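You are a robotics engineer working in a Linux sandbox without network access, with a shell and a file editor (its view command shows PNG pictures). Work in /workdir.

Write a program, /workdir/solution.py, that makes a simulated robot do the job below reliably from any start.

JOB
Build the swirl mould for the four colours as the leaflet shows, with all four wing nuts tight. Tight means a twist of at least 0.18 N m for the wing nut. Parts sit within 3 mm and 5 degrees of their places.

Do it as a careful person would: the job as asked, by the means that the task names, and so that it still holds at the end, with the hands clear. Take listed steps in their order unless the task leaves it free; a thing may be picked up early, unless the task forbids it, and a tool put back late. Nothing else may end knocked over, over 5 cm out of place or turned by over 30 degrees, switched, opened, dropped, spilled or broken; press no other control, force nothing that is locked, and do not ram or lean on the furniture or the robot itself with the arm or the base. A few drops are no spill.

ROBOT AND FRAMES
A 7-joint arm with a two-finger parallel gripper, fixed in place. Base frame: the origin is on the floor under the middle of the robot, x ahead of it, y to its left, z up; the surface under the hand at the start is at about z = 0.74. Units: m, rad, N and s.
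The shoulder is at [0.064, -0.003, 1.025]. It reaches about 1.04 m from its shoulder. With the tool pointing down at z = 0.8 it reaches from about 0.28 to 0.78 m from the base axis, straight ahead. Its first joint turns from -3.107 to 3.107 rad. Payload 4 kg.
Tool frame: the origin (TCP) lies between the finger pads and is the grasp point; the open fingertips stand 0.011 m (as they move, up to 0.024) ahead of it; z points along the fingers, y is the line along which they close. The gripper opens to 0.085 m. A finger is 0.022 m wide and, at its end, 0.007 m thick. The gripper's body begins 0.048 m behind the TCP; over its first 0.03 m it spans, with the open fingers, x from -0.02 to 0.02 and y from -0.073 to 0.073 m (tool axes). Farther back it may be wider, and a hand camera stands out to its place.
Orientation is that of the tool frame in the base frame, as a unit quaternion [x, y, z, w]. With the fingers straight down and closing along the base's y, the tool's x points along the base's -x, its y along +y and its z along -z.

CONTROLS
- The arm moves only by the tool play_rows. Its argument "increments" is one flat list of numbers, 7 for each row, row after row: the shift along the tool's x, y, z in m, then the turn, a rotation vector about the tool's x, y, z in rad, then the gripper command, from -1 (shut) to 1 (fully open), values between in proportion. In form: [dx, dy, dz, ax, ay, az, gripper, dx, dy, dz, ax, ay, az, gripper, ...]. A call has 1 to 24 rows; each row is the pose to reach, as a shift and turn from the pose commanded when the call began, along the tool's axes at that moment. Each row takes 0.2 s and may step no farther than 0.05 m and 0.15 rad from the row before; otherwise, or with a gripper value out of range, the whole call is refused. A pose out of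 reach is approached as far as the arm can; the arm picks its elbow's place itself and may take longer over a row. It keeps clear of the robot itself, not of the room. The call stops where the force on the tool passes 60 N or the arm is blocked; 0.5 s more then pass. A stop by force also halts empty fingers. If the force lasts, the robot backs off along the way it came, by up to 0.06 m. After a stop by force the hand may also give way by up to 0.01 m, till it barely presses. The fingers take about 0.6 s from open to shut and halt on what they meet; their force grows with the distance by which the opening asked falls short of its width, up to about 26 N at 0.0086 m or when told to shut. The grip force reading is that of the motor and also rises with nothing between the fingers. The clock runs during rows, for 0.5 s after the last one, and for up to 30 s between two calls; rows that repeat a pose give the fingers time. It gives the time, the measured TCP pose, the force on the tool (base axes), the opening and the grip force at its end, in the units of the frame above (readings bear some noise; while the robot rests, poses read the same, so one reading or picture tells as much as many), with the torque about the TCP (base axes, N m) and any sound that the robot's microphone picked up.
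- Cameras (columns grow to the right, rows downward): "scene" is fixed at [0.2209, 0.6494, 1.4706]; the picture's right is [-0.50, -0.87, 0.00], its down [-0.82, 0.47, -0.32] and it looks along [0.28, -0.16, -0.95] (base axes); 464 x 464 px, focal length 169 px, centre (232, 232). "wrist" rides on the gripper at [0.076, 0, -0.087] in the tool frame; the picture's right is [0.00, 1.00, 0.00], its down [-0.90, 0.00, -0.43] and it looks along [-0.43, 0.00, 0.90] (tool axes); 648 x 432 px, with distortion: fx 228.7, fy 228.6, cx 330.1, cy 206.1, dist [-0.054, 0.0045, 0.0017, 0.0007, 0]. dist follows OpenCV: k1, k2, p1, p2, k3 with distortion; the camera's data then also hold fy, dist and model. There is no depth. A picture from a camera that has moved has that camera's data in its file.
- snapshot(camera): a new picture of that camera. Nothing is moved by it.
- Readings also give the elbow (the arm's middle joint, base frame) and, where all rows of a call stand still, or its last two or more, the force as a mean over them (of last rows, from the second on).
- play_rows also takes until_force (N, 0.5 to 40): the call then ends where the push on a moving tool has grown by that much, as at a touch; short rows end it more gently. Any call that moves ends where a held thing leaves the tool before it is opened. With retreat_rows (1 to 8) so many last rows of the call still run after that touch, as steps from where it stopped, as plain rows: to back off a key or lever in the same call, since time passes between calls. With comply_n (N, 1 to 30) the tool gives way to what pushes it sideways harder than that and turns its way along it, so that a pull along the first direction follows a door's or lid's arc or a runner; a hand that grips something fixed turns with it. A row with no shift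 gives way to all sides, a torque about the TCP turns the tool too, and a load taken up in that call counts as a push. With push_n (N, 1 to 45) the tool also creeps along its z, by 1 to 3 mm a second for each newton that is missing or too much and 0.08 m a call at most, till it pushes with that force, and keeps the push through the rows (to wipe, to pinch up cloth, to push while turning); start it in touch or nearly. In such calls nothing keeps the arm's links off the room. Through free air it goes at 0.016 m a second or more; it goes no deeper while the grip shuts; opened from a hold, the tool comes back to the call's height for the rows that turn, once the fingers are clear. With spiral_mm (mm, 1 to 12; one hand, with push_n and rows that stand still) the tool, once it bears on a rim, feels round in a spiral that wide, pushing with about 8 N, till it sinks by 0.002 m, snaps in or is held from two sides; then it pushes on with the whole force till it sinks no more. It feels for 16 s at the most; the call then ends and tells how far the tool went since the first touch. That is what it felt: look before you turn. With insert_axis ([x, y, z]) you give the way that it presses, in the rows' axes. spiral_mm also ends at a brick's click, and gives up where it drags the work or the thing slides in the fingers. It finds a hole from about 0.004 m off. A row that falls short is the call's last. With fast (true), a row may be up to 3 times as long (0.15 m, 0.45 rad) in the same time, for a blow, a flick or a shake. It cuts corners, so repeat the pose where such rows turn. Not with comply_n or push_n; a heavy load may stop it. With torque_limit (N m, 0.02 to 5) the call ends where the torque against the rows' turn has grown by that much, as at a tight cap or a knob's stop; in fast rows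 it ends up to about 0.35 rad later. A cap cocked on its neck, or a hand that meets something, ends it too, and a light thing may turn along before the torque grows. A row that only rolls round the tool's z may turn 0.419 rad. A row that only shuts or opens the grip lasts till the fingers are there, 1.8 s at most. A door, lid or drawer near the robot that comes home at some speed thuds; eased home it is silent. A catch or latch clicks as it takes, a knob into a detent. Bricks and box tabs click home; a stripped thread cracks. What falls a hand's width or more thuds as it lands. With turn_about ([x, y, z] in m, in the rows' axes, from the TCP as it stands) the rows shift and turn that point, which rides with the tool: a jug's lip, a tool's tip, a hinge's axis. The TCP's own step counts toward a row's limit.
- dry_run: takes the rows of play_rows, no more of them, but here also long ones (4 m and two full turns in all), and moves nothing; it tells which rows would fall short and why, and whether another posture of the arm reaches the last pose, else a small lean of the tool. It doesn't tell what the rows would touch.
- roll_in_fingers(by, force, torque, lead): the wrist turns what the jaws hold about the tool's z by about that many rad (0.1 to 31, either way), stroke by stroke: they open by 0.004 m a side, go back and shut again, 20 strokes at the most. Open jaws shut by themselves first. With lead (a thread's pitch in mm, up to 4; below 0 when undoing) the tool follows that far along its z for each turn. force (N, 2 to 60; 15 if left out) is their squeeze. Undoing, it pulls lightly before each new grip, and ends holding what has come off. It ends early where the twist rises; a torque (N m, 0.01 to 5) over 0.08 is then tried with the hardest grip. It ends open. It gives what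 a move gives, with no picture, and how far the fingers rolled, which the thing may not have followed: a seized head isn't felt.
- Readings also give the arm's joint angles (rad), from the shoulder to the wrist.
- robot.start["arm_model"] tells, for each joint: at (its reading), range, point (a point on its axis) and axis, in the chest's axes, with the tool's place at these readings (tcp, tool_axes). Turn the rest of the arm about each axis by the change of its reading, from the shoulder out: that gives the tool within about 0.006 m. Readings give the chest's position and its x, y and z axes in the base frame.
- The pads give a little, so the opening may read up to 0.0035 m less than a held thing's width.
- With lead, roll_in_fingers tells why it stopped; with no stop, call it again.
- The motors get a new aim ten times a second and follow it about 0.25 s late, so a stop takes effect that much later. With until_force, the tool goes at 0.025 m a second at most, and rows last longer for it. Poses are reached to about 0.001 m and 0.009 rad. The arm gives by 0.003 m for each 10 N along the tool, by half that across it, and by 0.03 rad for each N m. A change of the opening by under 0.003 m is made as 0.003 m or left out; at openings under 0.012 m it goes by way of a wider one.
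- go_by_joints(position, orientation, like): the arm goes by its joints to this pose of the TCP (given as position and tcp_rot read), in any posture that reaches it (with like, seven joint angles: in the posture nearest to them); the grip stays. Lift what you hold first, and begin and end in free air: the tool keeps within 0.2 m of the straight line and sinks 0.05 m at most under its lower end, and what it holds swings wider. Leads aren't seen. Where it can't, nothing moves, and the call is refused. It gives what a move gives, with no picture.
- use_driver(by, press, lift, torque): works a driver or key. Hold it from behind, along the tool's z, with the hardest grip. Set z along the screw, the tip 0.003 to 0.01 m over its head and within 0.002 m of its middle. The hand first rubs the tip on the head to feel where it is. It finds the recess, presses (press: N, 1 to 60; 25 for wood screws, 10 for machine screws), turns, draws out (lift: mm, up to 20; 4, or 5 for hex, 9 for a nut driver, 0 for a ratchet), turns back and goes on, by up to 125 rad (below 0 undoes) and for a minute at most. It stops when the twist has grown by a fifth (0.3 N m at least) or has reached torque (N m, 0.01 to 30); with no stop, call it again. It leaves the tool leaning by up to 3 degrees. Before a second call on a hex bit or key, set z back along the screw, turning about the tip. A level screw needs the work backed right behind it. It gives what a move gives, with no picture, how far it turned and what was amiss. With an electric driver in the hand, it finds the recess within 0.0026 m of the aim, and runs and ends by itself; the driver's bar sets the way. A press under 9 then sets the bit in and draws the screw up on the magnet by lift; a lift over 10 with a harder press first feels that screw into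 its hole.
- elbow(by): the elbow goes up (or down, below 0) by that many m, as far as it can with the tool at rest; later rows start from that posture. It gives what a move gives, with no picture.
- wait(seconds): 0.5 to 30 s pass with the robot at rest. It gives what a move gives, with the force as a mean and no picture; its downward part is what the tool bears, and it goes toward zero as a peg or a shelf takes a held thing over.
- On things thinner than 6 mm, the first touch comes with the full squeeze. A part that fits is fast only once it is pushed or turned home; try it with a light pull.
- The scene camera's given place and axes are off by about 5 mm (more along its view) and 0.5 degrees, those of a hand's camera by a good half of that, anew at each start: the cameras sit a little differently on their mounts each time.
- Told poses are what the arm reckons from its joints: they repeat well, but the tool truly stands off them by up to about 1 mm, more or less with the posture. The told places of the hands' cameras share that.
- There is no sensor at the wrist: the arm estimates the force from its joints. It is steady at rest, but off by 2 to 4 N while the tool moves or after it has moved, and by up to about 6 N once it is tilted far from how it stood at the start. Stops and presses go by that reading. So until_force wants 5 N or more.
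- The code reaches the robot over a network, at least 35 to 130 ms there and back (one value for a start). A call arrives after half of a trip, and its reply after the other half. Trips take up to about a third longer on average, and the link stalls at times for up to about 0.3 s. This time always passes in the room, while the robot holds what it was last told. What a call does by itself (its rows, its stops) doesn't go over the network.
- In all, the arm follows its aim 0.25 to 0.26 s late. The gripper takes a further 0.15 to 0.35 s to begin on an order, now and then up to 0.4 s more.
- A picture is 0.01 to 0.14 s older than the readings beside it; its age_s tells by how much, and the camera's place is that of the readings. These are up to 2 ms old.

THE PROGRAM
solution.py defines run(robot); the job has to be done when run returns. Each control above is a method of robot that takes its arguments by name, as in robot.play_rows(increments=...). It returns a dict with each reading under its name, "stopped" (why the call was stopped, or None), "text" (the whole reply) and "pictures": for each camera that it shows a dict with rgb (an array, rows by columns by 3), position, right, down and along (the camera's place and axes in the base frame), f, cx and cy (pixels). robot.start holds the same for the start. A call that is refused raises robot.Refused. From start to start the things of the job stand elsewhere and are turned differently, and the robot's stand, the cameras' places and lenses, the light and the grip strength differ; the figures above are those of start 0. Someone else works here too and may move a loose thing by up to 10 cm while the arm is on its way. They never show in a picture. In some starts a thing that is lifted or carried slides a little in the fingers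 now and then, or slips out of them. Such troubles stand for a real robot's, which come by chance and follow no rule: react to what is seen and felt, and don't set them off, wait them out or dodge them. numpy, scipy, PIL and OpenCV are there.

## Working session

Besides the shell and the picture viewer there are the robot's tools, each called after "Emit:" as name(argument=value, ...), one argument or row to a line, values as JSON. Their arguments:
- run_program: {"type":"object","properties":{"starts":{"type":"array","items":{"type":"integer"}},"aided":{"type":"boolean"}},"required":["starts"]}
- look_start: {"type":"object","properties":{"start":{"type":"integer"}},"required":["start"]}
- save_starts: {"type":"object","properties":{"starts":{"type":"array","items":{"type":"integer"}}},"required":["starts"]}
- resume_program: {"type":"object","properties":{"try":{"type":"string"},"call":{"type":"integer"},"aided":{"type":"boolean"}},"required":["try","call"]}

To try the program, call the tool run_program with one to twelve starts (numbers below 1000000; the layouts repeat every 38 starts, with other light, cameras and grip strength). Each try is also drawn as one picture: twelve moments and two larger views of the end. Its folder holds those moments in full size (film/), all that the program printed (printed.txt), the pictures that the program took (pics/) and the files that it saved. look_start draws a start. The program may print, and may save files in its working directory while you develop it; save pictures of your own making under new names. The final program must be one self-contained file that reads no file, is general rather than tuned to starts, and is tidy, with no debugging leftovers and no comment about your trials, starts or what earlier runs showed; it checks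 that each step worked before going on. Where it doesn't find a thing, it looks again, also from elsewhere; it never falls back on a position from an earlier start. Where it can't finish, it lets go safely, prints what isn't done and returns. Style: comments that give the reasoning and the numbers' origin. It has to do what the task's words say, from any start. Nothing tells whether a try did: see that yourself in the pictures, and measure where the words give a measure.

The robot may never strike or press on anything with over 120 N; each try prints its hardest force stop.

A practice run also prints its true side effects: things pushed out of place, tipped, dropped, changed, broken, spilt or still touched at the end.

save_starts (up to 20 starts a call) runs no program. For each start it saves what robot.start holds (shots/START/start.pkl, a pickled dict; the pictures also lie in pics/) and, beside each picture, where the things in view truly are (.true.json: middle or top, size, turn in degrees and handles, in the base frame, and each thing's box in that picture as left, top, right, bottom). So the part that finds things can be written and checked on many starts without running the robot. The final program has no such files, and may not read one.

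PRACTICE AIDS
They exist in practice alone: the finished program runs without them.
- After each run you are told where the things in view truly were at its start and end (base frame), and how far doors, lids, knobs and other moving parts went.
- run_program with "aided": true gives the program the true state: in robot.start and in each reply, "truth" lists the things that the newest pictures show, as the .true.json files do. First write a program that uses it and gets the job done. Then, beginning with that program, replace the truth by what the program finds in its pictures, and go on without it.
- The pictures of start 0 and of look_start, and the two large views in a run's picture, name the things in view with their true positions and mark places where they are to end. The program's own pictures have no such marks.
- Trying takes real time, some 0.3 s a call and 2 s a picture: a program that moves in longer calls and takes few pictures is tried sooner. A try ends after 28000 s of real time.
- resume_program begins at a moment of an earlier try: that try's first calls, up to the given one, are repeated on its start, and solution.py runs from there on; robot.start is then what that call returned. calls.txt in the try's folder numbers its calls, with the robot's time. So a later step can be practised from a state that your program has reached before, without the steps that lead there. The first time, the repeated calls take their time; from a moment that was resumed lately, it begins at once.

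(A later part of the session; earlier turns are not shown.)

```bash
cd /workdir; cat src/30_shapes.py src/40_vision.py
```

```text
# ---------------------------------------------------------------------------
# Shapes. Sizes are written in mm, as measured on the parts in close pictures.
# A set of boxes is an array k x 5 x 3: three axes, the centre and the half sizes.
# ---------------------------------------------------------------------------

TABLE, TABLE_HALF = 0.74, np.array([0.398, 0.667])
NO_BOXES = np.zeros((0, 5, 3))


def box(x, y, z):
    """One box from its spans along the three axes, in mm."""
    low, high = np.sort([x, y, z]).T * MM
    return np.vstack([np.eye(3), (low + high) / 2, (high - low) / 2])[None]


def placed(boxes, T):
    out = boxes.copy()
    out[:, :4] = boxes[:, :4] @ T[:3, :3].T
    out[:, 3] += T[:3, 3]
    return out


def corners(boxes):
    signs = np.array(list(itertools.product((-1, 1), repeat=3)))
    return (boxes[:, None, 3] + (signs * boxes[:, None, 4]) @ boxes[:, :3]).reshape(-1, 3)


def clearance(A, B, most=0.03):
    """Least gap between two sets of boxes by separating axes, counted up to most. Below 0 they overlap."""
    offset = B[None, :, 3] - A[:, None, 3]
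    radii = np.linalg.norm(A[:, 4], axis=1)
    outside = np.abs(np.einsum("abk,bik->abi", offset, B[:, :3])) - B[None, :, 4]
    i, j = np.nonzero(outside.max(2) - radii[:, None] < most)
    if not len(i):
        return most
    a, b = A[i], B[j]
    across = np.cross(a[:, :3, None], b[:, None, :3]).reshape(-1, 9, 3)
    across = np.where(np.linalg.norm(across, axis=2, keepdims=True) > 1e-3, unit(across), a[:, :1])
    axes = np.concatenate([a[:, :3], b[:, :3], across], axis=1)
    spans = sum((np.abs(axes @ c[:, :3].transpose(0, 2, 1)) * c[:, None, 4]).sum(2) for c in (a, b))
    return min(most, (np.abs((axes * offset[i, j, None]).sum(2)) - spans).max(1).min())


def apart(points, boxes):
    """About how far each point lies from the nearest box. Below 0 it is inside."""
    gaps = ((np.abs((points - centre) @ np.array(axes).T) - half).max(1) for *axes, centre, half in boxes)
    return functools.reduce(np.minimum, gaps, np.ones(len(points)))


def hidden(points, eye, boxes):
    """Which points have a box between them and the eye."""
    if not len(points) or not len(boxes):
        return np.zeros(len(points), bool)
    start = np.einsum("kij,kj->ki", boxes[:, :3], eye - boxes[:, 3])[..., None].astype(np.float32)
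    way = (boxes[:, :3] @ (points - eye).T).astype(np.float32) + 1e-9
    half = (boxes[:, 4, :, None] - 0.2 * MM).astype(np.float32)
    one, other = (-half - start) / way, (half - start) / way
    enter, leave = np.minimum(one, other).max(1), np.maximum(one, other).min(1)
    return ((enter < leave) & (enter < 1) & (leave > 0)).any(0)


class Shape:
    """A rigid thing: boxes that enclose it, and samples of its edges and faces to find it by.

    Its origin lies under its middle as it stands in the mould, with x along its length.
    """

    def __init__(self, name, tint, step):
        self.name, self.tint, self.step = name, tint, step
        self.boxes = NO_BOXES
        self.cores = NO_BOXES  # boxes that hide its own edges: those of a rod lie inside it
        self.edges = np.zeros((0, 4, 3))  # point, tangent, and the normals of the two faces that meet there
        self.radii = np.zeros(0)  # not 0 for a rod's outline, which lies that far to the side of the point
        self.faces = np.zeros((0, 2, 3))  # point and normal
        self.grooves = None  # a shape made of the edges of its notches alone

    def add_edges(self, points, tangent, one, other, radius=0.0):
        rows = np.stack(np.broadcast_arrays(np.asarray(points) * MM, tangent, one, other), axis=1)
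        self.edges = np.vstack([self.edges, rows])
        self.radii = np.append(self.radii, np.full(len(rows), radius * MM))

    def add_line(self, start, end, one, other, radius=0.0):
        count = max(1, round(np.linalg.norm(end - start) / self.step))
        self.add_edges(start + np.outer((np.arange(count) + 0.5) / count, end - start), unit(end - start),
                       one, other, radius)

    def block(self, x, y, z, seen=True):
        """A box. Where it is to be seen, its faces are sampled for their colour."""
        new = box(x, y, z)
        self.boxes, self.cores = np.vstack([self.boxes, new]), np.vstack([self.cores, new])
        if seen:
            centre, half = new[0, 3:]
            counts = np.ceil(half / MM / self.step).astype(int)
            ticks = [h * ((2 * np.arange(n) + 1) / n - 1) for h, n in zip(half, counts)]
            for axis, side in itertools.product(range(3), (-1, 1)):
                grid = itertools.product(*ticks[:axis], [side * half[axis]], *ticks[axis + 1:])
                self.faces = np.vstack([self.faces, [(centre + p, side * np.eye(3)[axis]) for p in grid]])
        return self

    def prism(self, outline, span, on_edge=False):
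        """Edges of an outline, given anticlockwise in (x, y) and drawn along z; on_edge: in (x, z), along y."""
        frame = np.array([[1, 0, 0], [0, 0, 1], [0, -1, 0]]) if on_edge else np.eye(3)
        flat = np.array(outline, float) @ frame[:2]
        sides = unit(np.roll(flat, -1, 0) - flat)
        normals = np.cross(sides, frame[2])
        low, high = np.outer(span, frame[2])
        for i, (start, end) in enumerate(zip(flat, np.roll(flat, -1, 0))):
            self.add_line(start + low, end + low, normals[i], -frame[2])
            self.add_line(start + high, end + high, normals[i], frame[2])
            if sides[i - 1] @ normals[i] > 0.8:  # a sharp outer corner
                self.add_line(start + low, start + high, normals[i - 1], normals[i])
        return self

    def ring(self, x, y, z, diameter, facing, hole=True):
        """The rim of a hole or of a rod's end, in a face that looks up (1) or down (-1)."""
        angles = np.linspace(0, 2 * np.pi, max(10, round(6 * diameter / self.step)), endpoint=False)
        out = np.c_[np.cos(angles), np.sin(angles), 0 * angles]
        self.add_edges((x, y, z) + out * diameter / 2, np.cross(UP, out), facing * UP, facing * UP if hole else out)
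        return self

    def bore(self, x, y, z, diameter):
        return self.ring(x, y, z[0], diameter, -1).ring(x, y, z[1], diameter, 1)

    def rod(self, x, y, z, diameter, seen=True):
        radius = diameter / 2
        for side in (-1, 1):
            self.add_line(np.array([x, y, z[0]], float), np.array([x, y, z[1]], float), UP, UP, side * radius)
        if seen:
            self.faces = np.vstack([self.faces, [(np.array([x, y, h]) * MM, 0 * UP) for h in spaced(*z, self.step)]])
        self.block((x - radius, x + radius), (y - radius, y + radius), z, seen=False)
        self.cores[-1, 4, :2] *= 0.7
        return self

    def slab(self, length, width, z, notches=()):
        """A centred block with notches (middle, width, depth) in its +y side."""
        x, y = length / 2, width / 2
        outline = [(-x, -y), (x, -y), (x, y)]
        if notches:
            self.grooves = Shape("grooves", self.tint, 1.5).block((-x, x), (-y, y), z, seen=False)
        for middle, wide, deep in sorted(notches, reverse=True):
            notch = [(middle + wide / 2, y), (middle + wide / 2, y - deep), (middle - wide / 2, y - deep), (middle - wide / 2, y)]
            outline += notch
            for (start, end), (height, facing) in itertools.product(zip(notch, notch[1:]), zip(z, (-UP, UP))):
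                self.grooves.add_line(np.r_[start, height], np.r_[end, height], facing, facing)
            for lip in (notch[0], notch[-1]):
                self.grooves.add_line(np.r_[lip, z[0]], np.r_[lip, z[1]], (0, 1, 0), (0, 1, 0))
        return self.block((-x, x), (-y, y), z).prism(outline + [(-x, y)], z)

    def holder(self, x, y, width, length, top):
        """A block that stands on a board."""
        x0, x1, y0, y1 = x - width / 2, x + width / 2, y - length / 2, y + length / 2
        self.block((x0, x1), (y0, y1), (BOARD_TOP, top), seen=False)
        return self.prism([(x0, y0), (x1, y0), (x1, y1), (x0, y1)], (BOARD_TOP, top))


def mirrored(outline):
    return [(-x, z) for x, z in reversed(outline)]


BOARD_TOP, PLATE, WALL_HEIGHT, STUD_TOP = 8, 20, 70, 112
STUD_X, ROW_Y, END_X, PITCH = 126, 52, 110, 21
STUDS = list(itertools.product((-STUD_X, STUD_X), (-ROW_Y, ROW_Y)))

BASE = Shape("base", "grey", 8).slab(290, 132, (0, PLATE)).ring(0, ROW_Y, PLATE, 11, 1).ring(0, -ROW_Y, PLATE, 11, 1)
for stud in STUDS:
    BASE.rod(*stud, (PLATE, 87), 5, seen=False).rod(*stud, (87, STUD_TOP), 6, seen=False)
    BASE.ring(*stud, STUD_TOP, 4.5, 1, hole=False)

WALL = Shape("wall", "white", 6).slab(282, 20, (0, WALL_HEIGHT), [(-END_X, 14.6, 5), (END_X, 14.6, 5)])
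WALL.bore(-STUD_X, 0, (0, WALL_HEIGHT), 8).bore(STUD_X, 0, (0, WALL_HEIGHT), 8).bore(0, 0, (0, WALL_HEIGHT), 12)

PIN = Shape("pin", "brass", 3).rod(0, 0, (0, 100), 10)
for z, facing in ((0, -1), (100, 1)):  # both ends are chamfered by 1 mm
    PIN.ring(0, 0, z, 8, facing).ring(0, 0, z - facing, 10, facing, hole=False)

END = Shape("end", "pink", 4).slab(92, 12, (0, WALL_HEIGHT), [(x, 5.5, 5) for x in (-PITCH, 0, PITCH)])

TAB_X = 58.6
DIVIDER = Shape("divider", "teal", 5).block((-107.6, 107.6), (-1.5, 1.5), (0, 69.6)).block((TAB_X - 19, TAB_X + 19), (-1.5, 1.5), (69.6, 96))
TAB = [(TAB_X + x, z) for x, z in [(19, 69.6), (19, 92), (15, 96.2), (-15, 96.2), (-19, 92), (-19, 69.6)]]
DIVIDER.prism([(-107.6, 0), (107.6, 0), (107.6, 69.6), *TAB, (-107.6, 69.6)], (-1.5, 1.5), on_edge=True)

COMB = Shape("comb", "black", 4).slab(126, 22, (17, 28)).bore(-ROW_Y, 0, (17, 28), 11.6).bore(ROW_Y, 0, (17, 28), 11.6)
for tooth in np.array([-1.5, -0.5, 0.5, 1.5]) * PITCH:
    COMB.block((tooth - 8.25, tooth + 8.25), (-11, 11), (0, 17))
    COMB.prism([(tooth + x, z) for x, z in [(-8.25, 17), (-8.25, 4), (-5, 0), (5, 0), (8.25, 4), (8.25, 17)]],
               (-11, 11), on_edge=True)

BAR = Shape("bar", "steel", 4).slab(126, 30, (0, 8)).bore(-ROW_Y, 0, (0, 8), 8).bore(ROW_Y, 0, (0, 8), 8)

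WING = [(7, 3.5), (11, 5), (17.3, 13), (17.3, 17.5), (14.5, 20.8), (9.5, 19), (6.3, 11)]
NUT = Shape("nut", "steel", 2).rod(0, 0, (0, 10.3), 14.6).bore(0, 0, (0, 10.3), 6)
NUT.ring(0, 0, 0, 14.6, -1, hole=False).ring(0, 0, 10.3, 14.6, 1, hole=False)
for side, wing in ((1, WING), (-1, mirrored(WING))):
    NUT.block((8 * side, 17.3 * side), (-1.5, 1.5), (10, 20)).prism(wing, (-1.5, 1.5), on_edge=True)

# The parts come on two boards, whose holders stand in the fingers' way.
WALL_BOARD, DIVIDER_BOARD = (Shape(name, "slate", 10).slab(250, 300, (0, BOARD_TOP)) for name in ("wall board", "divider board"))
for y in (-115, -55):
    WALL_BOARD.rod(95, y, (BOARD_TOP, 34), 19, seen=False).ring(95, y, 34, 11, 1)
for y in (-75, 75):
    WALL_BOARD.holder(35, y, 19, 60, 18)
SLOTS_X, SLOT_TOP = (27, 65, 103), 26
CHEEKS = Shape("holders", "slate", 2)  # the divider board's holders in detail: each is two cheeks with a slot between
for x, y in itertools.product(SLOTS_X, (-70, 70)):
    DIVIDER_BOARD.holder(x, y, 14, 20, SLOT_TOP)
    CHEEKS.holder(x - 4.5, y, 4.7, 19.6, SLOT_TOP - 0.4).holder(x + 4.5, y, 4.7, 19.6, SLOT_TOP - 0.4)
for x in (-95, -30):
    DIVIDER_BOARD.block((x - 10, x + 10), (30, 110), (BOARD_TOP, 16), seen=False)
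    for y in (-110, -50):
        DIVIDER_BOARD.block((x - 2, x + 2), (y - 2, y + 2), (BOARD_TOP, 18), seen=False)

# The leaflet's sheet, drawn flat with its lower edge on the x axis. Only its foot stands out against the table.
LEAFLET = Shape("leaflet", "paper", 10).block((-210, 210), (0, 100), (-4, 0)).block((-210, 210), (100, 320), (-4, 0), seen=False)
for start, end, out in (((-210, 0), (210, 0), (0, -1)), ((210, 0), (210, 100), (1, 0)), ((-210, 0), (-210, 100), (-1, 0))):
    LEAFLET.add_line(np.r_[start, 0.0], np.r_[end, 0.0], np.r_[out, 0.0], UP)


def fingertip(opening):
    """How far the tips stand ahead of the TCP: 11 mm when open, then more as the 57.5 mm links swing in."""
    return 0.011 + np.sqrt(0.0575**2 - (opening / 2 - 0.0057) ** 2) - 0.0441


def fingers(opening):
    """Boxes of both fingers in the tool frame: pad's end, pad's back, knuckle, inner links and the slanted outer link."""
    inner, tip = opening / 2 / MM, fingertip(opening) / MM
    knuckle = np.array([0, inner + 26, tip - 51])
    crank = np.array([0, 57 + 5 * opening / WIDEST, -64 - 23 * opening / WIDEST])
    link = knuckle - crank
    finger = np.vstack([box((-11, 11), (inner, inner + 7.5), (tip - 10, tip)),
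                        box((-11, 11), (inner, inner + 14), (tip - 37, tip - 10)),
                        box((-20, 20), (inner, inner + 32), (tip - 57, tip - 37)),
                        box((-20, 20), (0, inner + 26), (-70, -48)), box((-20, 20), (0, 66), (-98, crank[2])),
                        placed(box((-14, 14), (-7, 7), (0, np.linalg.norm(link))),
                               pose(crank * MM, (np.arctan2(-link[1], link[2]), 0, 0)))])
    return np.vstack([finger, placed(finger, turn_z(np.pi))])


def pads(opening):
    """The two pads as the hand camera sees them: 22 x 37.5 x 6.5, with rounded corners at the tip."""
    inner, tip = opening / 2 / MM, fingertip(opening) / MM
    shape = Shape("pads", "black", 2)
    for span in ((inner, inner + 6.5), (-inner - 6.5, -inner)):
        shape.prism([(-11, tip - 37.5), (11, tip - 37.5), (11, tip - 2), (9, tip), (-9, tip), (-11, tip - 2)], span, True)
        shape.block((-10, 10), span, (tip - 37.5, tip - 1), seen=False)
    return shape


# Behind the fingers: the gripper's body with its plug, the wrist with its own camera housing, the hand camera.
BODY = np.vstack([box((-38, 38), (-43, 43), (-150, -68)), box((-56, -28), (-30, 30), (-125, -80)),
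                  box((-46, 46), (-46, 46), (-360, -150)), box((38, 85), (-65, 65), (-185, -140))])
CAMERA = box((30, 105), (-35, 35), (-122, -78))


@functools.cache
def hand(opening):
    return np.vstack([fingers(opening), BODY, CAMERA])


@functools.cache
def hand_corners(opening):
    return corners(hand(opening))


# ---------------------------------------------------------------------------
# Seeing: pictures from the hand camera, and the fit of a shape's edges to them.
# ---------------------------------------------------------------------------


def sample(image, pixels, how=cv2.INTER_LINEAR):
    """Values of an image at a two-dimensional array of (column, row) pairs."""
    return cv2.remap(image, pixels.astype(np.float32), None, how, borderMode=cv2.BORDER_REPLICATE)


class Picture:
    def __init__(self, data, tool, opening, mount):
        self.rgb = np.asarray(data["rgb"], np.float32)
        self.focal = np.array([data["f"], data.get("fy", data["f"])])
        self.centre = np.array([data["cx"], data["cy"]]) - 0.5  # told from the first pixel's corner
        self.distortion = data.get("dist", np.zeros(5))
        self.tool, self.opening = tool, opening
        self.hand = placed(np.vstack([fingers(opening), BODY]), self.tool)
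        self.set_mount(mount)

    def set_mount(self, mount):
        self.place = self.tool @ mount
        self.eye = self.place[:3, 3]

    def project(self, points):
        """Pixels of points in the base frame. Points behind or far beside the camera land off the picture."""
        local = (points - self.eye) @ self.place[:3, :3]
        x, y = np.moveaxis(np.clip(local[..., :2] / np.maximum(local[..., 2:], 1e-3), -2.2, 2.2), -1, 0)
        k1, k2, p1, p2 = self.distortion[:4]
        square = x * x + y * y
        radial = 1 + square * (k1 + k2 * square)
        bent = np.stack([x * radial + 2 * p1 * x * y + p2 * (square + 2 * x * x),
                         y * radial + 2 * p2 * x * y + p1 * (square + 2 * y * y)], axis=-1)
        return bent * self.focal + self.centre

    def inside(self, pixels, margin=3):
        rows, columns = self.rgb.shape[:2]
        return np.all((pixels > margin) & (pixels < (columns - 1 - margin, rows - 1 - margin)), axis=-1)


def camera_place(data):
    axes = np.c_[data["right"], data["down"], data["along"]]
    return pose(data["position"], Rotation.from_matrix(axes).as_rotvec())


def seen_edges(shape, T, picture, others):
    """Points and tangents, in the shape's frame, of the edges that the picture should show."""
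    points, tangents, one, other = shape.edges.transpose(1, 0, 2)
    sight = unit(carry(inv(T), picture.eye) - points)
    sideways = np.cross(tangents, sight)
    points = points + shape.radii[:, None] * unit(sideways)
    # A face seen at under 3 degrees, or an edge seen end on, gives no line of its own.
    keep = (np.maximum((one * sight).sum(1), (other * sight).sum(1)) > 0.05) | (shape.radii != 0)
    keep &= (np.linalg.norm(sideways, axis=1) > 0.2) & picture.inside(picture.project(carry(T, points)))
    boxes = np.vstack([placed(shape.cores, T), others, NO_BOXES if shape.name == "pads" else picture.hand])
    lifted = points + 1.5 * MM * sight
    keep[keep] = ~hidden(carry(T, lifted[keep]), picture.eye, boxes)
    return points[keep], tangents[keep]


PROFILE_STEP = 0.25  # px


class Trace:
    """One picture's contrast across a shape's edges, and how each edge moves as the shape does."""

    def __init__(self, picture, points, tangents, frame, reach):
        self.pixels = picture.project(points)
        along = unit(picture.project(points + 0.1 * MM * tangents) - self.pixels)
        self.across = along[:, ::-1] * (1, -1)
        moves = picture.project(points + 0.1 * MM * np.eye(3)[:, None]) - self.pixels
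        self.pull = (moves * self.across).sum(2).T / (0.1 * MM)
        self.points = points
        self.rates = self.rates_in(frame)
        self.offsets = np.arange(-reach, reach + 1e-6, PROFILE_STEP)
        taps = np.arange(-reach - 0.5, reach + 0.5 + 1e-6, PROFILE_STEP)
        line = self.pixels[:, None] + taps[:, None] * self.across[:, None]
        profile = sum(sample(picture.rgb, line + k * along[:, None], cv2.INTER_CUBIC) for k in (-1, 0, 1)) / 3
        change = np.linalg.norm(profile[:, 4:] - profile[:, :-4], axis=2)
        # Contrast is taken against the brightness, so that dark parts count too.
        self.contrast = change / (profile[:, 2:-2].mean(2) + 40)
        self.change = change

    def rates_in(self, frame):
        """Pixels that each edge moves for a shift along, or a turn about, the axes of a frame."""
        axes = frame[:3, :3]
        return np.hstack([self.pull @ axes, np.cross(self.points - frame[:3, 3], self.pull) @ axes])

    def peaks(self):
        """Offset of the edge nearest to each sample, in px, and its contrast."""
        rows = np.arange(len(self.change))
        last = len(self.offsets) - 2
        at = np.argmax(self.change * np.exp(-0.5 * (self.offsets / self.offsets[-1]) ** 2), axis=1).clip(1, last)
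        for _ in range(3):
            at = (at + np.argmax(self.change[rows[:, None], at[:, None] + (-1, 0, 1)], axis=1) - 1).clip(1, last)
        before, top, after = self.change[rows[:, None], at[:, None] + (-1, 0, 1)].T
        fine = np.clip(0.5 * (before - after) / np.minimum(before - 2 * top + after, -1e-6), -1, 1)
        return self.offsets[at] + PROFILE_STEP * fine, self.contrast[rows, at] * (top >= np.maximum(before, after))


Fit = namedtuple("Fit", "pose support count")
FAINT = 0.09  # contrast of an edge that is just told from the grain


def settle(lines, change, spread):
    """One step of least squares. Faint edges and those far from the model count little."""
    rates = np.vstack([line.rates for line in lines]) * spread
    offsets, contrast = np.hstack([line.peaks() for line in lines])
    weighted = rates.T * contrast**2 / (contrast**2 + FAINT**2) / (1 + (offsets / (0.3 * lines[0].offsets[-1])) ** 2)
    return change + spread * np.linalg.solve(weighted @ rates + np.eye(len(spread)), weighted @ offsets - change / spread)


def best_change(lines, spread):
    """The change, within the spread, that brings most contrast under the edges: a narrowing random search."""
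    rates = np.vstack([line.rates for line in lines])
    contrast = np.vstack([line.contrast for line in lines])
    some = slice(None, None, len(rates) // 500 + 1)
    rates, merit = rates[some], (contrast / (contrast + 2 * FAINT))[some]
    merit[:, [0, -1]] = 0
    rows, middle = np.arange(len(rates)), merit.shape[1] // 2
    random = np.random.default_rng(0)
    best = np.zeros((1, len(spread)))
    for scale in (1.0, 0.4, 0.15):
        trials = np.vstack([best, random.normal(best[random.integers(len(best), size=1200)], scale)])
        at = np.rint((trials * spread) @ rates.T / PROFILE_STEP + middle).astype(int).clip(0, 2 * middle)
        best = trials[np.argsort(0.002 * (trials**2).sum(1) - merit[rows, at].mean(1))[:12]]
    return best[0] * spread


def fit(shape, T, pictures, others, spread, frame=None, search=6):
    """Lays the shape's edges on the pictures, starting from the pose T.

    spread holds how far T may be off: three shifts and three turns in the given frame, or else
    about the shape's middle. A search over that range, up to `search` px, picks the right lines; least squares
    then settles on them. support is the share of the expected edges that were found in place.
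    """
    spread = np.asarray(spread, float)
    if frame is None:
        frame = pose(carry(T, corners(shape.boxes).mean(0)))
    seen = [(picture, *seen_edges(shape, T, picture, others)) for picture in pictures]
    seen = [entry for entry in seen if len(entry[1]) >= 6]
    if not seen:
        return Fit(T, 0.0, 0)

    def posed(change):
        return frame @ pose(change[:3], change[3:]) @ inv(frame) @ T

    def traces(change, reach):
        now = posed(change)
        return [Trace(picture, carry(now, points), tangents @ now[:3, :3].T, frame, reach)
                for picture, points, tangents in seen]

    change = best_change(traces(np.zeros(6), search), spread) if search else np.zeros(6)
    for reach in (2.5, 1.75, 1.5):
        change = settle(traces(change, reach), change, spread)
    lines = traces(change, 1.5)
    offsets, contrast = np.hstack([line.peaks() for line in lines])
    return Fit(posed(settle(lines, change, spread)), np.mean((np.abs(offsets) < 0.8) & (contrast > FAINT)), len(offsets))


def calibrate(pictures, mount, base):
    """The camera's true place on the hand, from pictures taken with open jaws.

    The finger pads fix where it sits. The base, which lies flat and stays put from one picture to
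    the next, fixes how it is turned. The unknowns are six for the mount and six for the base.
    """
    shape = pads(np.mean([picture.opening for picture in pictures]))

    def traces(change, reach, with_base):
        lines = []
        for picture in pictures:
            picture.set_mount(mount @ pose(change[:3], change[3:6]))
            for target, T in [(shape, picture.tool), (BASE, base @ pose(change[6:9], change[9:]))][:1 + with_base]:
                points, tangents = seen_edges(target, T, picture, NO_BOXES)
                if len(points) > 20:
                    lines.append(Trace(picture, carry(T, points), tangents @ T[:3, :3].T, T, reach))
                    lines[-1].rates = np.hstack([-lines[-1].rates_in(picture.place), (target is BASE) * lines[-1].rates])
        return lines

    change = best_change(traces(np.zeros(12), 22, False), np.array([3 * MM] * 3 + [0] * 9))
    change += best_change(traces(change, 6, True), np.array([0.3 * MM] * 3 + [0.3 * DEG] * 3 + [3 * MM, 3 * MM, 0, 0, 0, 0.5 * DEG]))
    spread = np.array([4 * MM] * 3 + [0.4 * DEG] * 3 + [5 * MM, 5 * MM, 0.5 * MM, 0.03 * DEG, 0.03 * DEG, 1 * DEG])
    for reach in (2.5, 2.5, 1.75, 1.5, 1.5):
        change = settle(traces(change, reach, True), change, spread)
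    return mount @ pose(change[:3], change[3:6])
```

```bash
cd /workdir; cat src/45_find.py
```

```text
# ---------------------------------------------------------------------------
# Finding: colour tells roughly where a thing is, then its edges tell exactly.
# ---------------------------------------------------------------------------

# Colours count against the table's wood, which takes out the light and the camera's cast.
# Each is log(R/G) and log(G/B), how far the two may be off, and the range of log(G).
TINTS = {
    "wood": (0.0, 0.0, 0.16, -1.0, 0.4),
    "slate": (-0.33, -0.48, 0.09, -0.9, -0.08),
    "paper": (-0.17, -0.28, 0.11, -0.05, 1.0),
    "grey": (-0.22, -0.37, 0.09, -0.15, 0.3),
    "white": (-0.19, -0.32, 0.11, 0.15, 1.0),
    "steel": (-0.19, -0.32, 0.11, -0.35, 1.0),
    "neutral": (-0.19, -0.32, 0.2, -9, 9),
    "black": (-0.19, -0.32, 0.13, -1.6, -0.45),
    "pink": (0.42, -0.55, 0.3, -1.6, 0.4),
    "teal": (-1.4, -0.36, 0.75, -1.6, 0.5),
    "brass": (0.08, 0.75, 0.55, -1.2, 0.8),
}
COLOURED = ("pink", "teal", "brass")  # these show on shaded sides as well; the others on lit tops only
LAYER = 6 * MM


def colours(picture):
    light = np.log(cv2.GaussianBlur(picture.rgb, (0, 0), 0.6) + 4)
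    return np.dstack([light[..., 0] - light[..., 1], light[..., 1] - light[..., 2], light[..., 1]])


def wood_colour(pictures):
    """The wood is by far the largest warm-coloured thing in view."""
    pixels = np.vstack([colours(picture)[::3, ::3].reshape(-1, 3) for picture in pictures])
    return np.median(pixels[np.all((pixels[:, :2] > (0.08, 0.15)) & (pixels[:, :2] < (0.6, 0.75)), axis=1)], axis=0)


def likeness(colour, tint):
    """How much each pixel looks like a tint, from 0 to 1. "bare" is wood or board, and "edge" is any contrast.

    "rim of" a tint is where that tint ends.
    """
    if tint.startswith("rim of "):
        return cv2.blur(cv2.morphologyEx(likeness(colour, tint.split()[-1]), cv2.MORPH_GRADIENT, None), (3, 3))
    if tint == "something":
        return 1 - likeness(colour, "bare")
    if tint == "bare":
        return np.maximum(likeness(colour, "wood"), likeness(colour, "slate"))
    if tint == "edge":
        light = np.exp(colour[..., 2])
        slope = np.hypot(*np.gradient(light)) / (light + 0.25)
        return slope / (slope + 0.06)
    red, yellow, width, darkest, brightest = TINTS[tint]
    off = np.hypot(colour[..., 0] - red, colour[..., 1] - yellow) / width
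    lit = np.minimum(colour[..., 2] - darkest, brightest - colour[..., 2]) / 0.15 + 0.5
    return np.clip(lit, 0, 1) / (1 + off**6)


def probes(shape, T):
    """What a shape should show from above, as (tint, points): its colour, its upper edges, and the ground beside it."""
    points, normals = shape.faces.transpose(1, 0, 2)
    inner = carry(T, points[normals @ T[2, :3] > (-0.5 if shape.tint in COLOURED else 0.5)])
    points, _, one, other = (shape.edges[shape.radii == 0] @ T[:3, :3].T).transpose(1, 0, 2)
    points, out = points + T[:3, 3], (one + other) * (1, 1, 0)
    upper = points[np.maximum(one[:, 2], other[:, 2]) > 0.5]
    outer = (points + max(4, shape.step * 0.7) * MM * unit(out))[np.linalg.norm(out, axis=1) > 0.3]
    outer = outer[(apart(outer, placed(shape.boxes, T)) > 2 * MM) & (outer[:, 2] > inner[:, 2].min() - 10 * MM)]
    ground = "wood" if shape.tint == "slate" else "bare"
    random = np.random.default_rng(0)
    return [(tint, random.permutation(points)[:70]) for tint, points in ((shape.tint, inner), ("edge", upper), (ground, outer))]


def outline_map(picture, boxes):
    """For each pixel, the height of the highest of the boxes that it may show, or 0."""
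    tops = np.zeros(picture.rgb.shape[:2], np.float32)
    for ends in sorted(corners(boxes).reshape(-1, 8, 3), key=lambda ends: ends[:, 2].max()):
        outline = cv2.convexHull(np.rint(picture.project((ends[:, None] + ends) / 2)).astype(np.int32).reshape(-1, 2))
        cv2.fillConvexPoly(tops, outline, ends[:, 2].max())
        cv2.polylines(tops, [outline], True, ends[:, 2].max(), 3)
    return tops


class Survey:
    """Pictures of one area from several sides, less what known things account for in them."""

    def __init__(self, pictures, wood, area, half, cell):
        self.pictures, self.area, self.half, self.cell = pictures, at_height(area, 0), np.array(half), cell
        self.colours = [(colours(picture) - own).astype(np.float32)
                        for picture, own in zip(pictures, np.broadcast_to(wood, (len(pictures), 3)))]
        # A pixel that is accounted for tells only about places above the thing that it shows.
        self.tops = [np.pad(outline_map(picture, picture.hand[:-3])[2:-2, 2:-2] * 2, 2, constant_values=2) for picture in pictures]
        self.open = [np.float32(tops == 0) for tops in self.tops]
        self.images = {}
        grid = np.stack(np.meshgrid(*(np.arange(-h, h, cell) for h in half), [0], indexing="ij"), -1)[:, :, 0]
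        self.floor = carry(self.area, grid)

    def cover(self, boxes, tint=None):
        """Accounts for the pixels where these boxes are; given their tint, only for those that show it, as things may lie on them."""
        self.images = {}
        for picture, colour, mask, tops in zip(self.pictures, self.colours, self.open, self.tops):
            own = outline_map(picture, boxes)
            shown = (own > 0) * (likeness(colour, tint) if tint else 1)
            mask *= 1 - shown
            np.maximum(tops, own * (shown > 0.1), out=tops)

    def confine(self):
        """Leaves out what is grey beyond the area: floor and walls have the colours of steel and of the mould."""
        rim = np.vstack([self.floor[0], self.floor[:, -1], self.floor[-1, ::-1], self.floor[::-1, 0]]) + TABLE * UP
        for picture, colour, mask, tops in zip(self.pictures, self.colours, self.open, self.tops):
            beyond = cv2.fillPoly(np.ones_like(mask), [np.rint(picture.project(rim)).astype(np.int32)], 0)
            mask *= 1 - beyond * likeness(colour, "neutral")
            np.maximum(tops, beyond * 2, out=tops)
        return self

    def vote(self, tint, pixels, heights):
        """In what share of the pictures points at these pixels and heights show a tint. Unseen ones count as undecided."""
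        if tint not in self.images:
            self.images[tint] = [np.float32(likeness(colour, tint) * mask) for colour, mask in zip(self.colours, self.open)]
        shown, seen = 0.1, 0.3
        for *images, where in zip(self.images[tint], self.open, self.tops, pixels):
            votes, mask, tops = (sample(image, where) for image in images)
            shown, seen = shown + votes, seen + np.maximum(mask, tops < heights)
        return shown / seen

    def share(self, tint, points):
        return self.vote(tint, (picture.project(points[None]) for picture in self.pictures), points[:, 2])[0]

    def layer(self, tint, height):
        """The share all over the area at one height. The projection is smooth, so every fourth cell is enough for it."""
        coarse = cv2.resize(self.floor, None, fx=0.25, fy=0.25) + height * UP
        pixels = (cv2.resize(np.float32(picture.project(coarse)), self.floor.shape[1::-1]) for picture in self.pictures)
        return self.vote(tint, pixels, float(height))

    def score(self, shape, T):
        return np.mean([self.share(tint, points).mean() for tint, points in probes(shape, T)])

    def search(self, shape, lying, count):
        """The best places for a shape that lies so, over all shifts and turns on the table: (score, pose) pairs."""
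        sets = probes(shape, lying)
        points = np.vstack([points for _, points in sets])
        weights = np.hstack([np.full(len(points), 1 / len(points) / len(sets), np.float32) for _, points in sets])
        keys = [(tint, round(z / LAYER)) for tint, points in sets for z in points[:, 2]]
        layers = sorted(set(keys))
        layer = np.array([layers.index(key) for key in keys])
        centre = points[np.argmin(np.linalg.norm(sets[0][1] - sets[0][1].mean(0), axis=1))] * (1, 1, 0)
        size = np.linalg.norm((points - centre)[:, :2], axis=1).max()
        rim = int(size / self.cell) + 2
        volume = np.pad([self.layer(tint, points[layer == i, 2].mean()) for i, (tint, _) in enumerate(layers)],
                        ((0, 0), (rim, rim), (rim, rim)))
        stride = max(1, round(shape.step * 0.6 * MM / self.cell))
        cells = np.argwhere(volume[np.unique(layer[:len(sets[0][1])])].max(0)[::stride, ::stride] > 0.4) * stride
        yaws = np.linspace(0, 2 * np.pi, max(24, int(6 * size / stride / self.cell)), endpoint=False)
        scores = np.zeros((len(cells), len(yaws)))
        for i, yaw in enumerate(yaws):
            steps = np.rint(carry(turn_z(yaw), points - centre)[:, :2] / self.cell).astype(int)
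            offsets = (layer * volume.shape[1] + steps[:, 0]) * volume.shape[2] + steps[:, 1]
            scores[:, i] = volume.take((cells @ (volume.shape[2], 1))[:, None] + offsets) @ weights
        found = []
        while len(found) < count and scores.max(initial=0) > 0.05:
            best, i = np.unravel_index(scores.argmax(), scores.shape)
            spot = self.area @ shift(*((cells[best] - rim) * self.cell - self.half))
            found.append((scores[best, i], spot @ turn_z(yaws[i]) @ pose(-centre) @ lying))
            scores[np.linalg.norm(cells - cells[best], axis=1) * self.cell < 0.02] = 0
        return found

    def without(self, boxes, tint):
        rest = copy.copy(self)
        rest.open, rest.tops = copy.deepcopy((self.open, self.tops))
        rest.cover(boxes, tint)
        return rest

    def hunt(self, shape, cue, others):
        """Likely poses of a shape at any tilt and height, the best first.

        Many random poses each climb towards where all pictures show the shape's colour and edges. The laggards drop out.
        """
        size, origin = np.array([self.cell, self.cell, 3 * MM]), np.r_[-self.half, TABLE]
        tint, edge = (np.pad(np.dstack([self.layer(tint, z) for z in np.arange(TABLE, TABLE + 0.18, size[2])]), 1)
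                      for tint in (shape.tint, cue))
        # What a part hides seems to have its colour, but the part can't be inside something else.
        cells = np.argwhere(tint > 0.4)
        tint[tuple(cells[apart(carry(self.area, origin + (cells - 1) * size), others) < 0].T)] = 0
        edge *= ndimage.maximum_filter(tint, 3)
        cells = np.argwhere((tint > 0.6) & (edge > 0.3))
        if not len(cells):
            return []
        random, centre = np.random.default_rng(0), middle(shape, np.eye(4))
        rims, _, one, other = random.permutation(shape.edges)[:60].transpose(1, 0, 2)
        points = np.vstack([rims, random.permutation(shape.faces[:, 0])[:20], (rims + 8 * MM * unit(one + other))[:20]]) - centre
        length = np.linalg.norm(points, axis=1).max()

        def merit(places, turns):
            """The colour has to fill the shape, and to end where it does. Many poses are rated in batches, to save memory."""
            if len(turns) > 2000:
                return np.hstack([merit(places[i:i + 2000], turns[i:i + 2000]) for i in range(0, len(turns), 2000)])
            cloud = np.float32(turns.as_matrix() / size[:, None]) @ np.float32(points.T) + np.float32((places - origin) / size + 1.5)[..., None]
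            at = np.ravel_multi_index(tuple(cloud.astype(int).transpose(1, 0, 2)), tint.shape, mode="clip")
            return tint.take(at[:, :-20]).mean(1) - 0.4 * tint.take(at[:, -20:]).mean(1) + 2 * edge.take(at[:, :60]).mean(1)

        turns = Rotation.random(40000, random)
        places = origin + (random.choice(cells, len(turns)) - 1) * size - turns.apply(random.choice(points[:60], len(turns)))
        scores = merit(places, turns)
        for scale, climbers in zip(np.geomspace(1, 0.15, 16), np.geomspace(800, 40, 16).astype(int)):
            best = leaders(scores, np.rint(places / (2 * length)), climbers).repeat(10000 // climbers)
            # Each try varies only some of the six freedoms, since a long thing is far better fixed in some than in others.
            change = random.normal(0, scale, (len(best), 6)) * random.random((len(best), 6)) ** 3
            change[::len(best) // climbers] = 0
            places, turns = places[best] + turns[best].apply(change[:, :3]) * 0.4 * length, turns[best] * Rotation.from_rotvec(change[:, 3:])
            scores = merit(places, turns).reshape(climbers, -1)
            best = scores.argmax(1) + np.arange(climbers) * scores.shape[1]
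            places, turns, scores = places[best], turns[best], scores.max(1)
        return [self.area @ pose(places[i], turns[i].as_rotvec()) @ pose(-centre) for i in np.argsort(-scores)]


def leaders(scores, groups, count):
    """Indices of the best scores. Each counts for less the more there are ahead of it in its group, so that no place takes all."""
    order = np.argsort(-scores)[:20 * count]
    ahead = Counter()
    handicap = []
    for group in map(tuple, groups[order]):
        handicap.append(ahead[group] / count)
        ahead[group] += 1
    return order[np.argsort(handicap - scores[order])[:count]]


def lowest(shape, T):
    return carry(T, shape.edges[:, 0])[:, 2].min()


def resting(shape, T, height=TABLE):
    """T raised or lowered till the shape's lowest point is at this height."""
    return moved(T, (height - lowest(shape, T)) * UP)


def middle(shape, T):
    return carry(T, (corners(shape.boxes).min(0) + corners(shape.boxes).max(0)) / 2)


def about_middle(shape, T, turn):
    """T turned about the shape's middle by a rotation vector in the outer frame."""
    return pose(middle(shape, T), turn) @ pose(-middle(shape, T)) @ T


def farthest(shape, A, B):
    """How far a shape's corners lie apart at most between two poses."""
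    points = corners(shape.boxes)
    return np.linalg.norm(carry(A, points) - carry(B, points), axis=1).max()


def settled(shape, T):
    """Most things lie flat on the table or on a board, and bars on their rails."""
    axis = T[:3, np.argmax(np.abs(T[2, :3]))]
    for option in (about_middle(shape, T, np.cross(axis * np.sign(axis[2]), UP)), T):
        level = np.clip(round((lowest(shape, option) - TABLE) / (BOARD_TOP * MM)), 0, 2 if shape is BAR else 1)
        option = resting(shape, option, TABLE + level * BOARD_TOP * MM)
        if farthest(shape, T, option) < 3.5 * MM and gap(T, option)[1] < 6 * DEG:
            return option
    return T


def spread(side, up, tilt, turn):
    """How far a pose may be off, from mm and degrees."""
    return np.array([side * MM, side * MM, up * MM, tilt * DEG, tilt * DEG, turn * DEG])


def lying(shape, *turns):
    """Poses of a shape, turned about its length by so many degrees, halfway between table and board."""
    return [resting(shape, turn_x(turn * DEG), TABLE + BOARD_TOP * MM / 2) for turn in turns]


# How many there are of each thing, how they may lie, and how far off their colour may put them.
# Large things come first, as they hide small ones.
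Kind = namedtuple("Kind", "count poses spread")
KINDS = {
    LEAFLET: Kind(1, [shift(z=TABLE + 3 * MM) @ turn_x(55 * DEG)], spread(8, 1, 0.5, 2)),
    BASE: Kind(1, [shift(z=TABLE)], spread(4, 0.3, 0.05, 1.5)),
    WALL: Kind(2, lying(WALL, 0, 90, -90), spread(4, 4, 1, 1.5)),
    DIVIDER: Kind(3, lying(DIVIDER, 0, 90, -90), spread(4, 4, 1, 1.5)),
    END: Kind(2, lying(END, 0, 90, -90), spread(4, 4, 1.5, 4)),
    PIN: Kind(2, lying(PIN, 0, 90), spread(3, 4, 2, 3)),
    COMB: Kind(1, lying(COMB, 0, 90, 180), spread(4, 4, 2, 3)),
    BAR: Kind(2, [shift(z=TABLE + 0.016)] + lying(BAR, 0), spread(4, 4, 1.5, 3)),
    NUT: Kind(4, lying(NUT, 0, 90, 118), spread(3, 4, 8, 10)),
}
BOARDS = Kind(2, [shift(z=TABLE)], spread(5, 0.3, 0.05, 2))
FALLEN = spread(4, 4, 5, 4)
Sighting = namedtuple("Sighting", "merit pose")
# Colour score plus edge support. Real things come to 1.0 or more, mostly to 1.3; chance matches to 0.95 or less.
CONVINCING, CLEAR = 0.98, 1.25


def sighting(survey, shape, T, others, play):
    """A fit near T and its merit. A few edges match anywhere, and nothing lies inside the table or another thing."""
    one = fit(shape, T, survey.pictures, others, play)
    buried = np.mean(apart(carry(one.pose, shape.edges[:, 0]), others) < -2 * MM)
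    if shape in SEATS and (lowest(shape, one.pose) < TABLE - 5 * MM or buried > 0.25 and shape is not PIN):
        return Sighting(0, one.pose)
    return Sighting(one.support * min(1, one.count / 100) + survey.score(shape, one.pose), one.pose)


def turned_over(shape, T):
    """The other three ways that a shape's body can fill the same place."""
    centre = shape.boxes[0, 3] if shape is DIVIDER else middle(shape, np.eye(4))
    return [T @ pose(centre, np.pi * axis) @ pose(-centre) for axis in np.eye(3)]


def right_way_round(shape, T, pictures, others):
    """Only their grooves tell the two sides of a wall or an end apart. Grooves out of sight count as undecided."""
    def shown(T):
        one = fit(shape.grooves, T, pictures, others, spread(0.3, 0.3, 0.1, 0.1), search=0)
        return (one.support * one.count + 3) / (one.count + 10)

    return max((T, T @ turn_z(np.pi)), key=shown) if shape.grooves else T


def find(survey, shape, kind, others, hints=()):
    """Poses of up to kind.count things of one shape, the clearest first. Hints are places where one was seen before."""
    def new(T):
        return all(clearance(placed(shape.boxes, T), placed(shape.boxes, old)) > (-MM if shape is not DIVIDER else -2.5 * MM)
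                   and np.linalg.norm(middle(shape, T) - middle(shape, old)) > 5 * MM for old in found)

    def best_with(poses, play):
        sightings.extend(sighting(survey, shape, T, others, play) for T in poses)
        return max((seen for seen in sightings if new(seen.pose)), key=lambda seen: seen.merit, default=Sighting(0, None))

    def variants(seen):
        return [seen.pose, *turned_over(shape, seen.pose)] if seen.merit else []

    guesses = [guess for T in kind.poses for guess in survey.search(shape, T, 6 * kind.count)]
    guesses = [T for _, T in sorted(guesses, key=lambda guess: -guess[0])]
    found, sightings, hunted = [], [], set()
    best_with(hints, kind.spread)
    # One thing gives rise to many guesses, so they are tried a few at a time, and weeded after each find.
    for _ in range(kind.count + 1):
        best = best_with([about_middle(shape, T, turn * UP) for T in guesses[:4] for turn in (0, np.pi)], kind.spread)
        if shape in SEATS:
            best = best_with(variants(best), FALLEN)
            for cue in ("rim of " + shape.tint, "edge"):
                if best.merit < CLEAR and (cue, len(found)) not in hunted:  # it may have fallen, and lie in any way
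                    hunted.add((cue, len(found)))
                    rest = survey.without(np.vstack([NO_BOXES] + [placed(shape.boxes, T) for T in found]), shape.tint)
                    best = best_with(variants(best_with(rest.hunt(shape, cue, others), FALLEN)), FALLEN)
        found += [best.pose] if best.merit > CONVINCING else []
        guesses = [T for T in guesses[4:] if new(T)]
        if len(found) == kind.count:
            break
    return found
```

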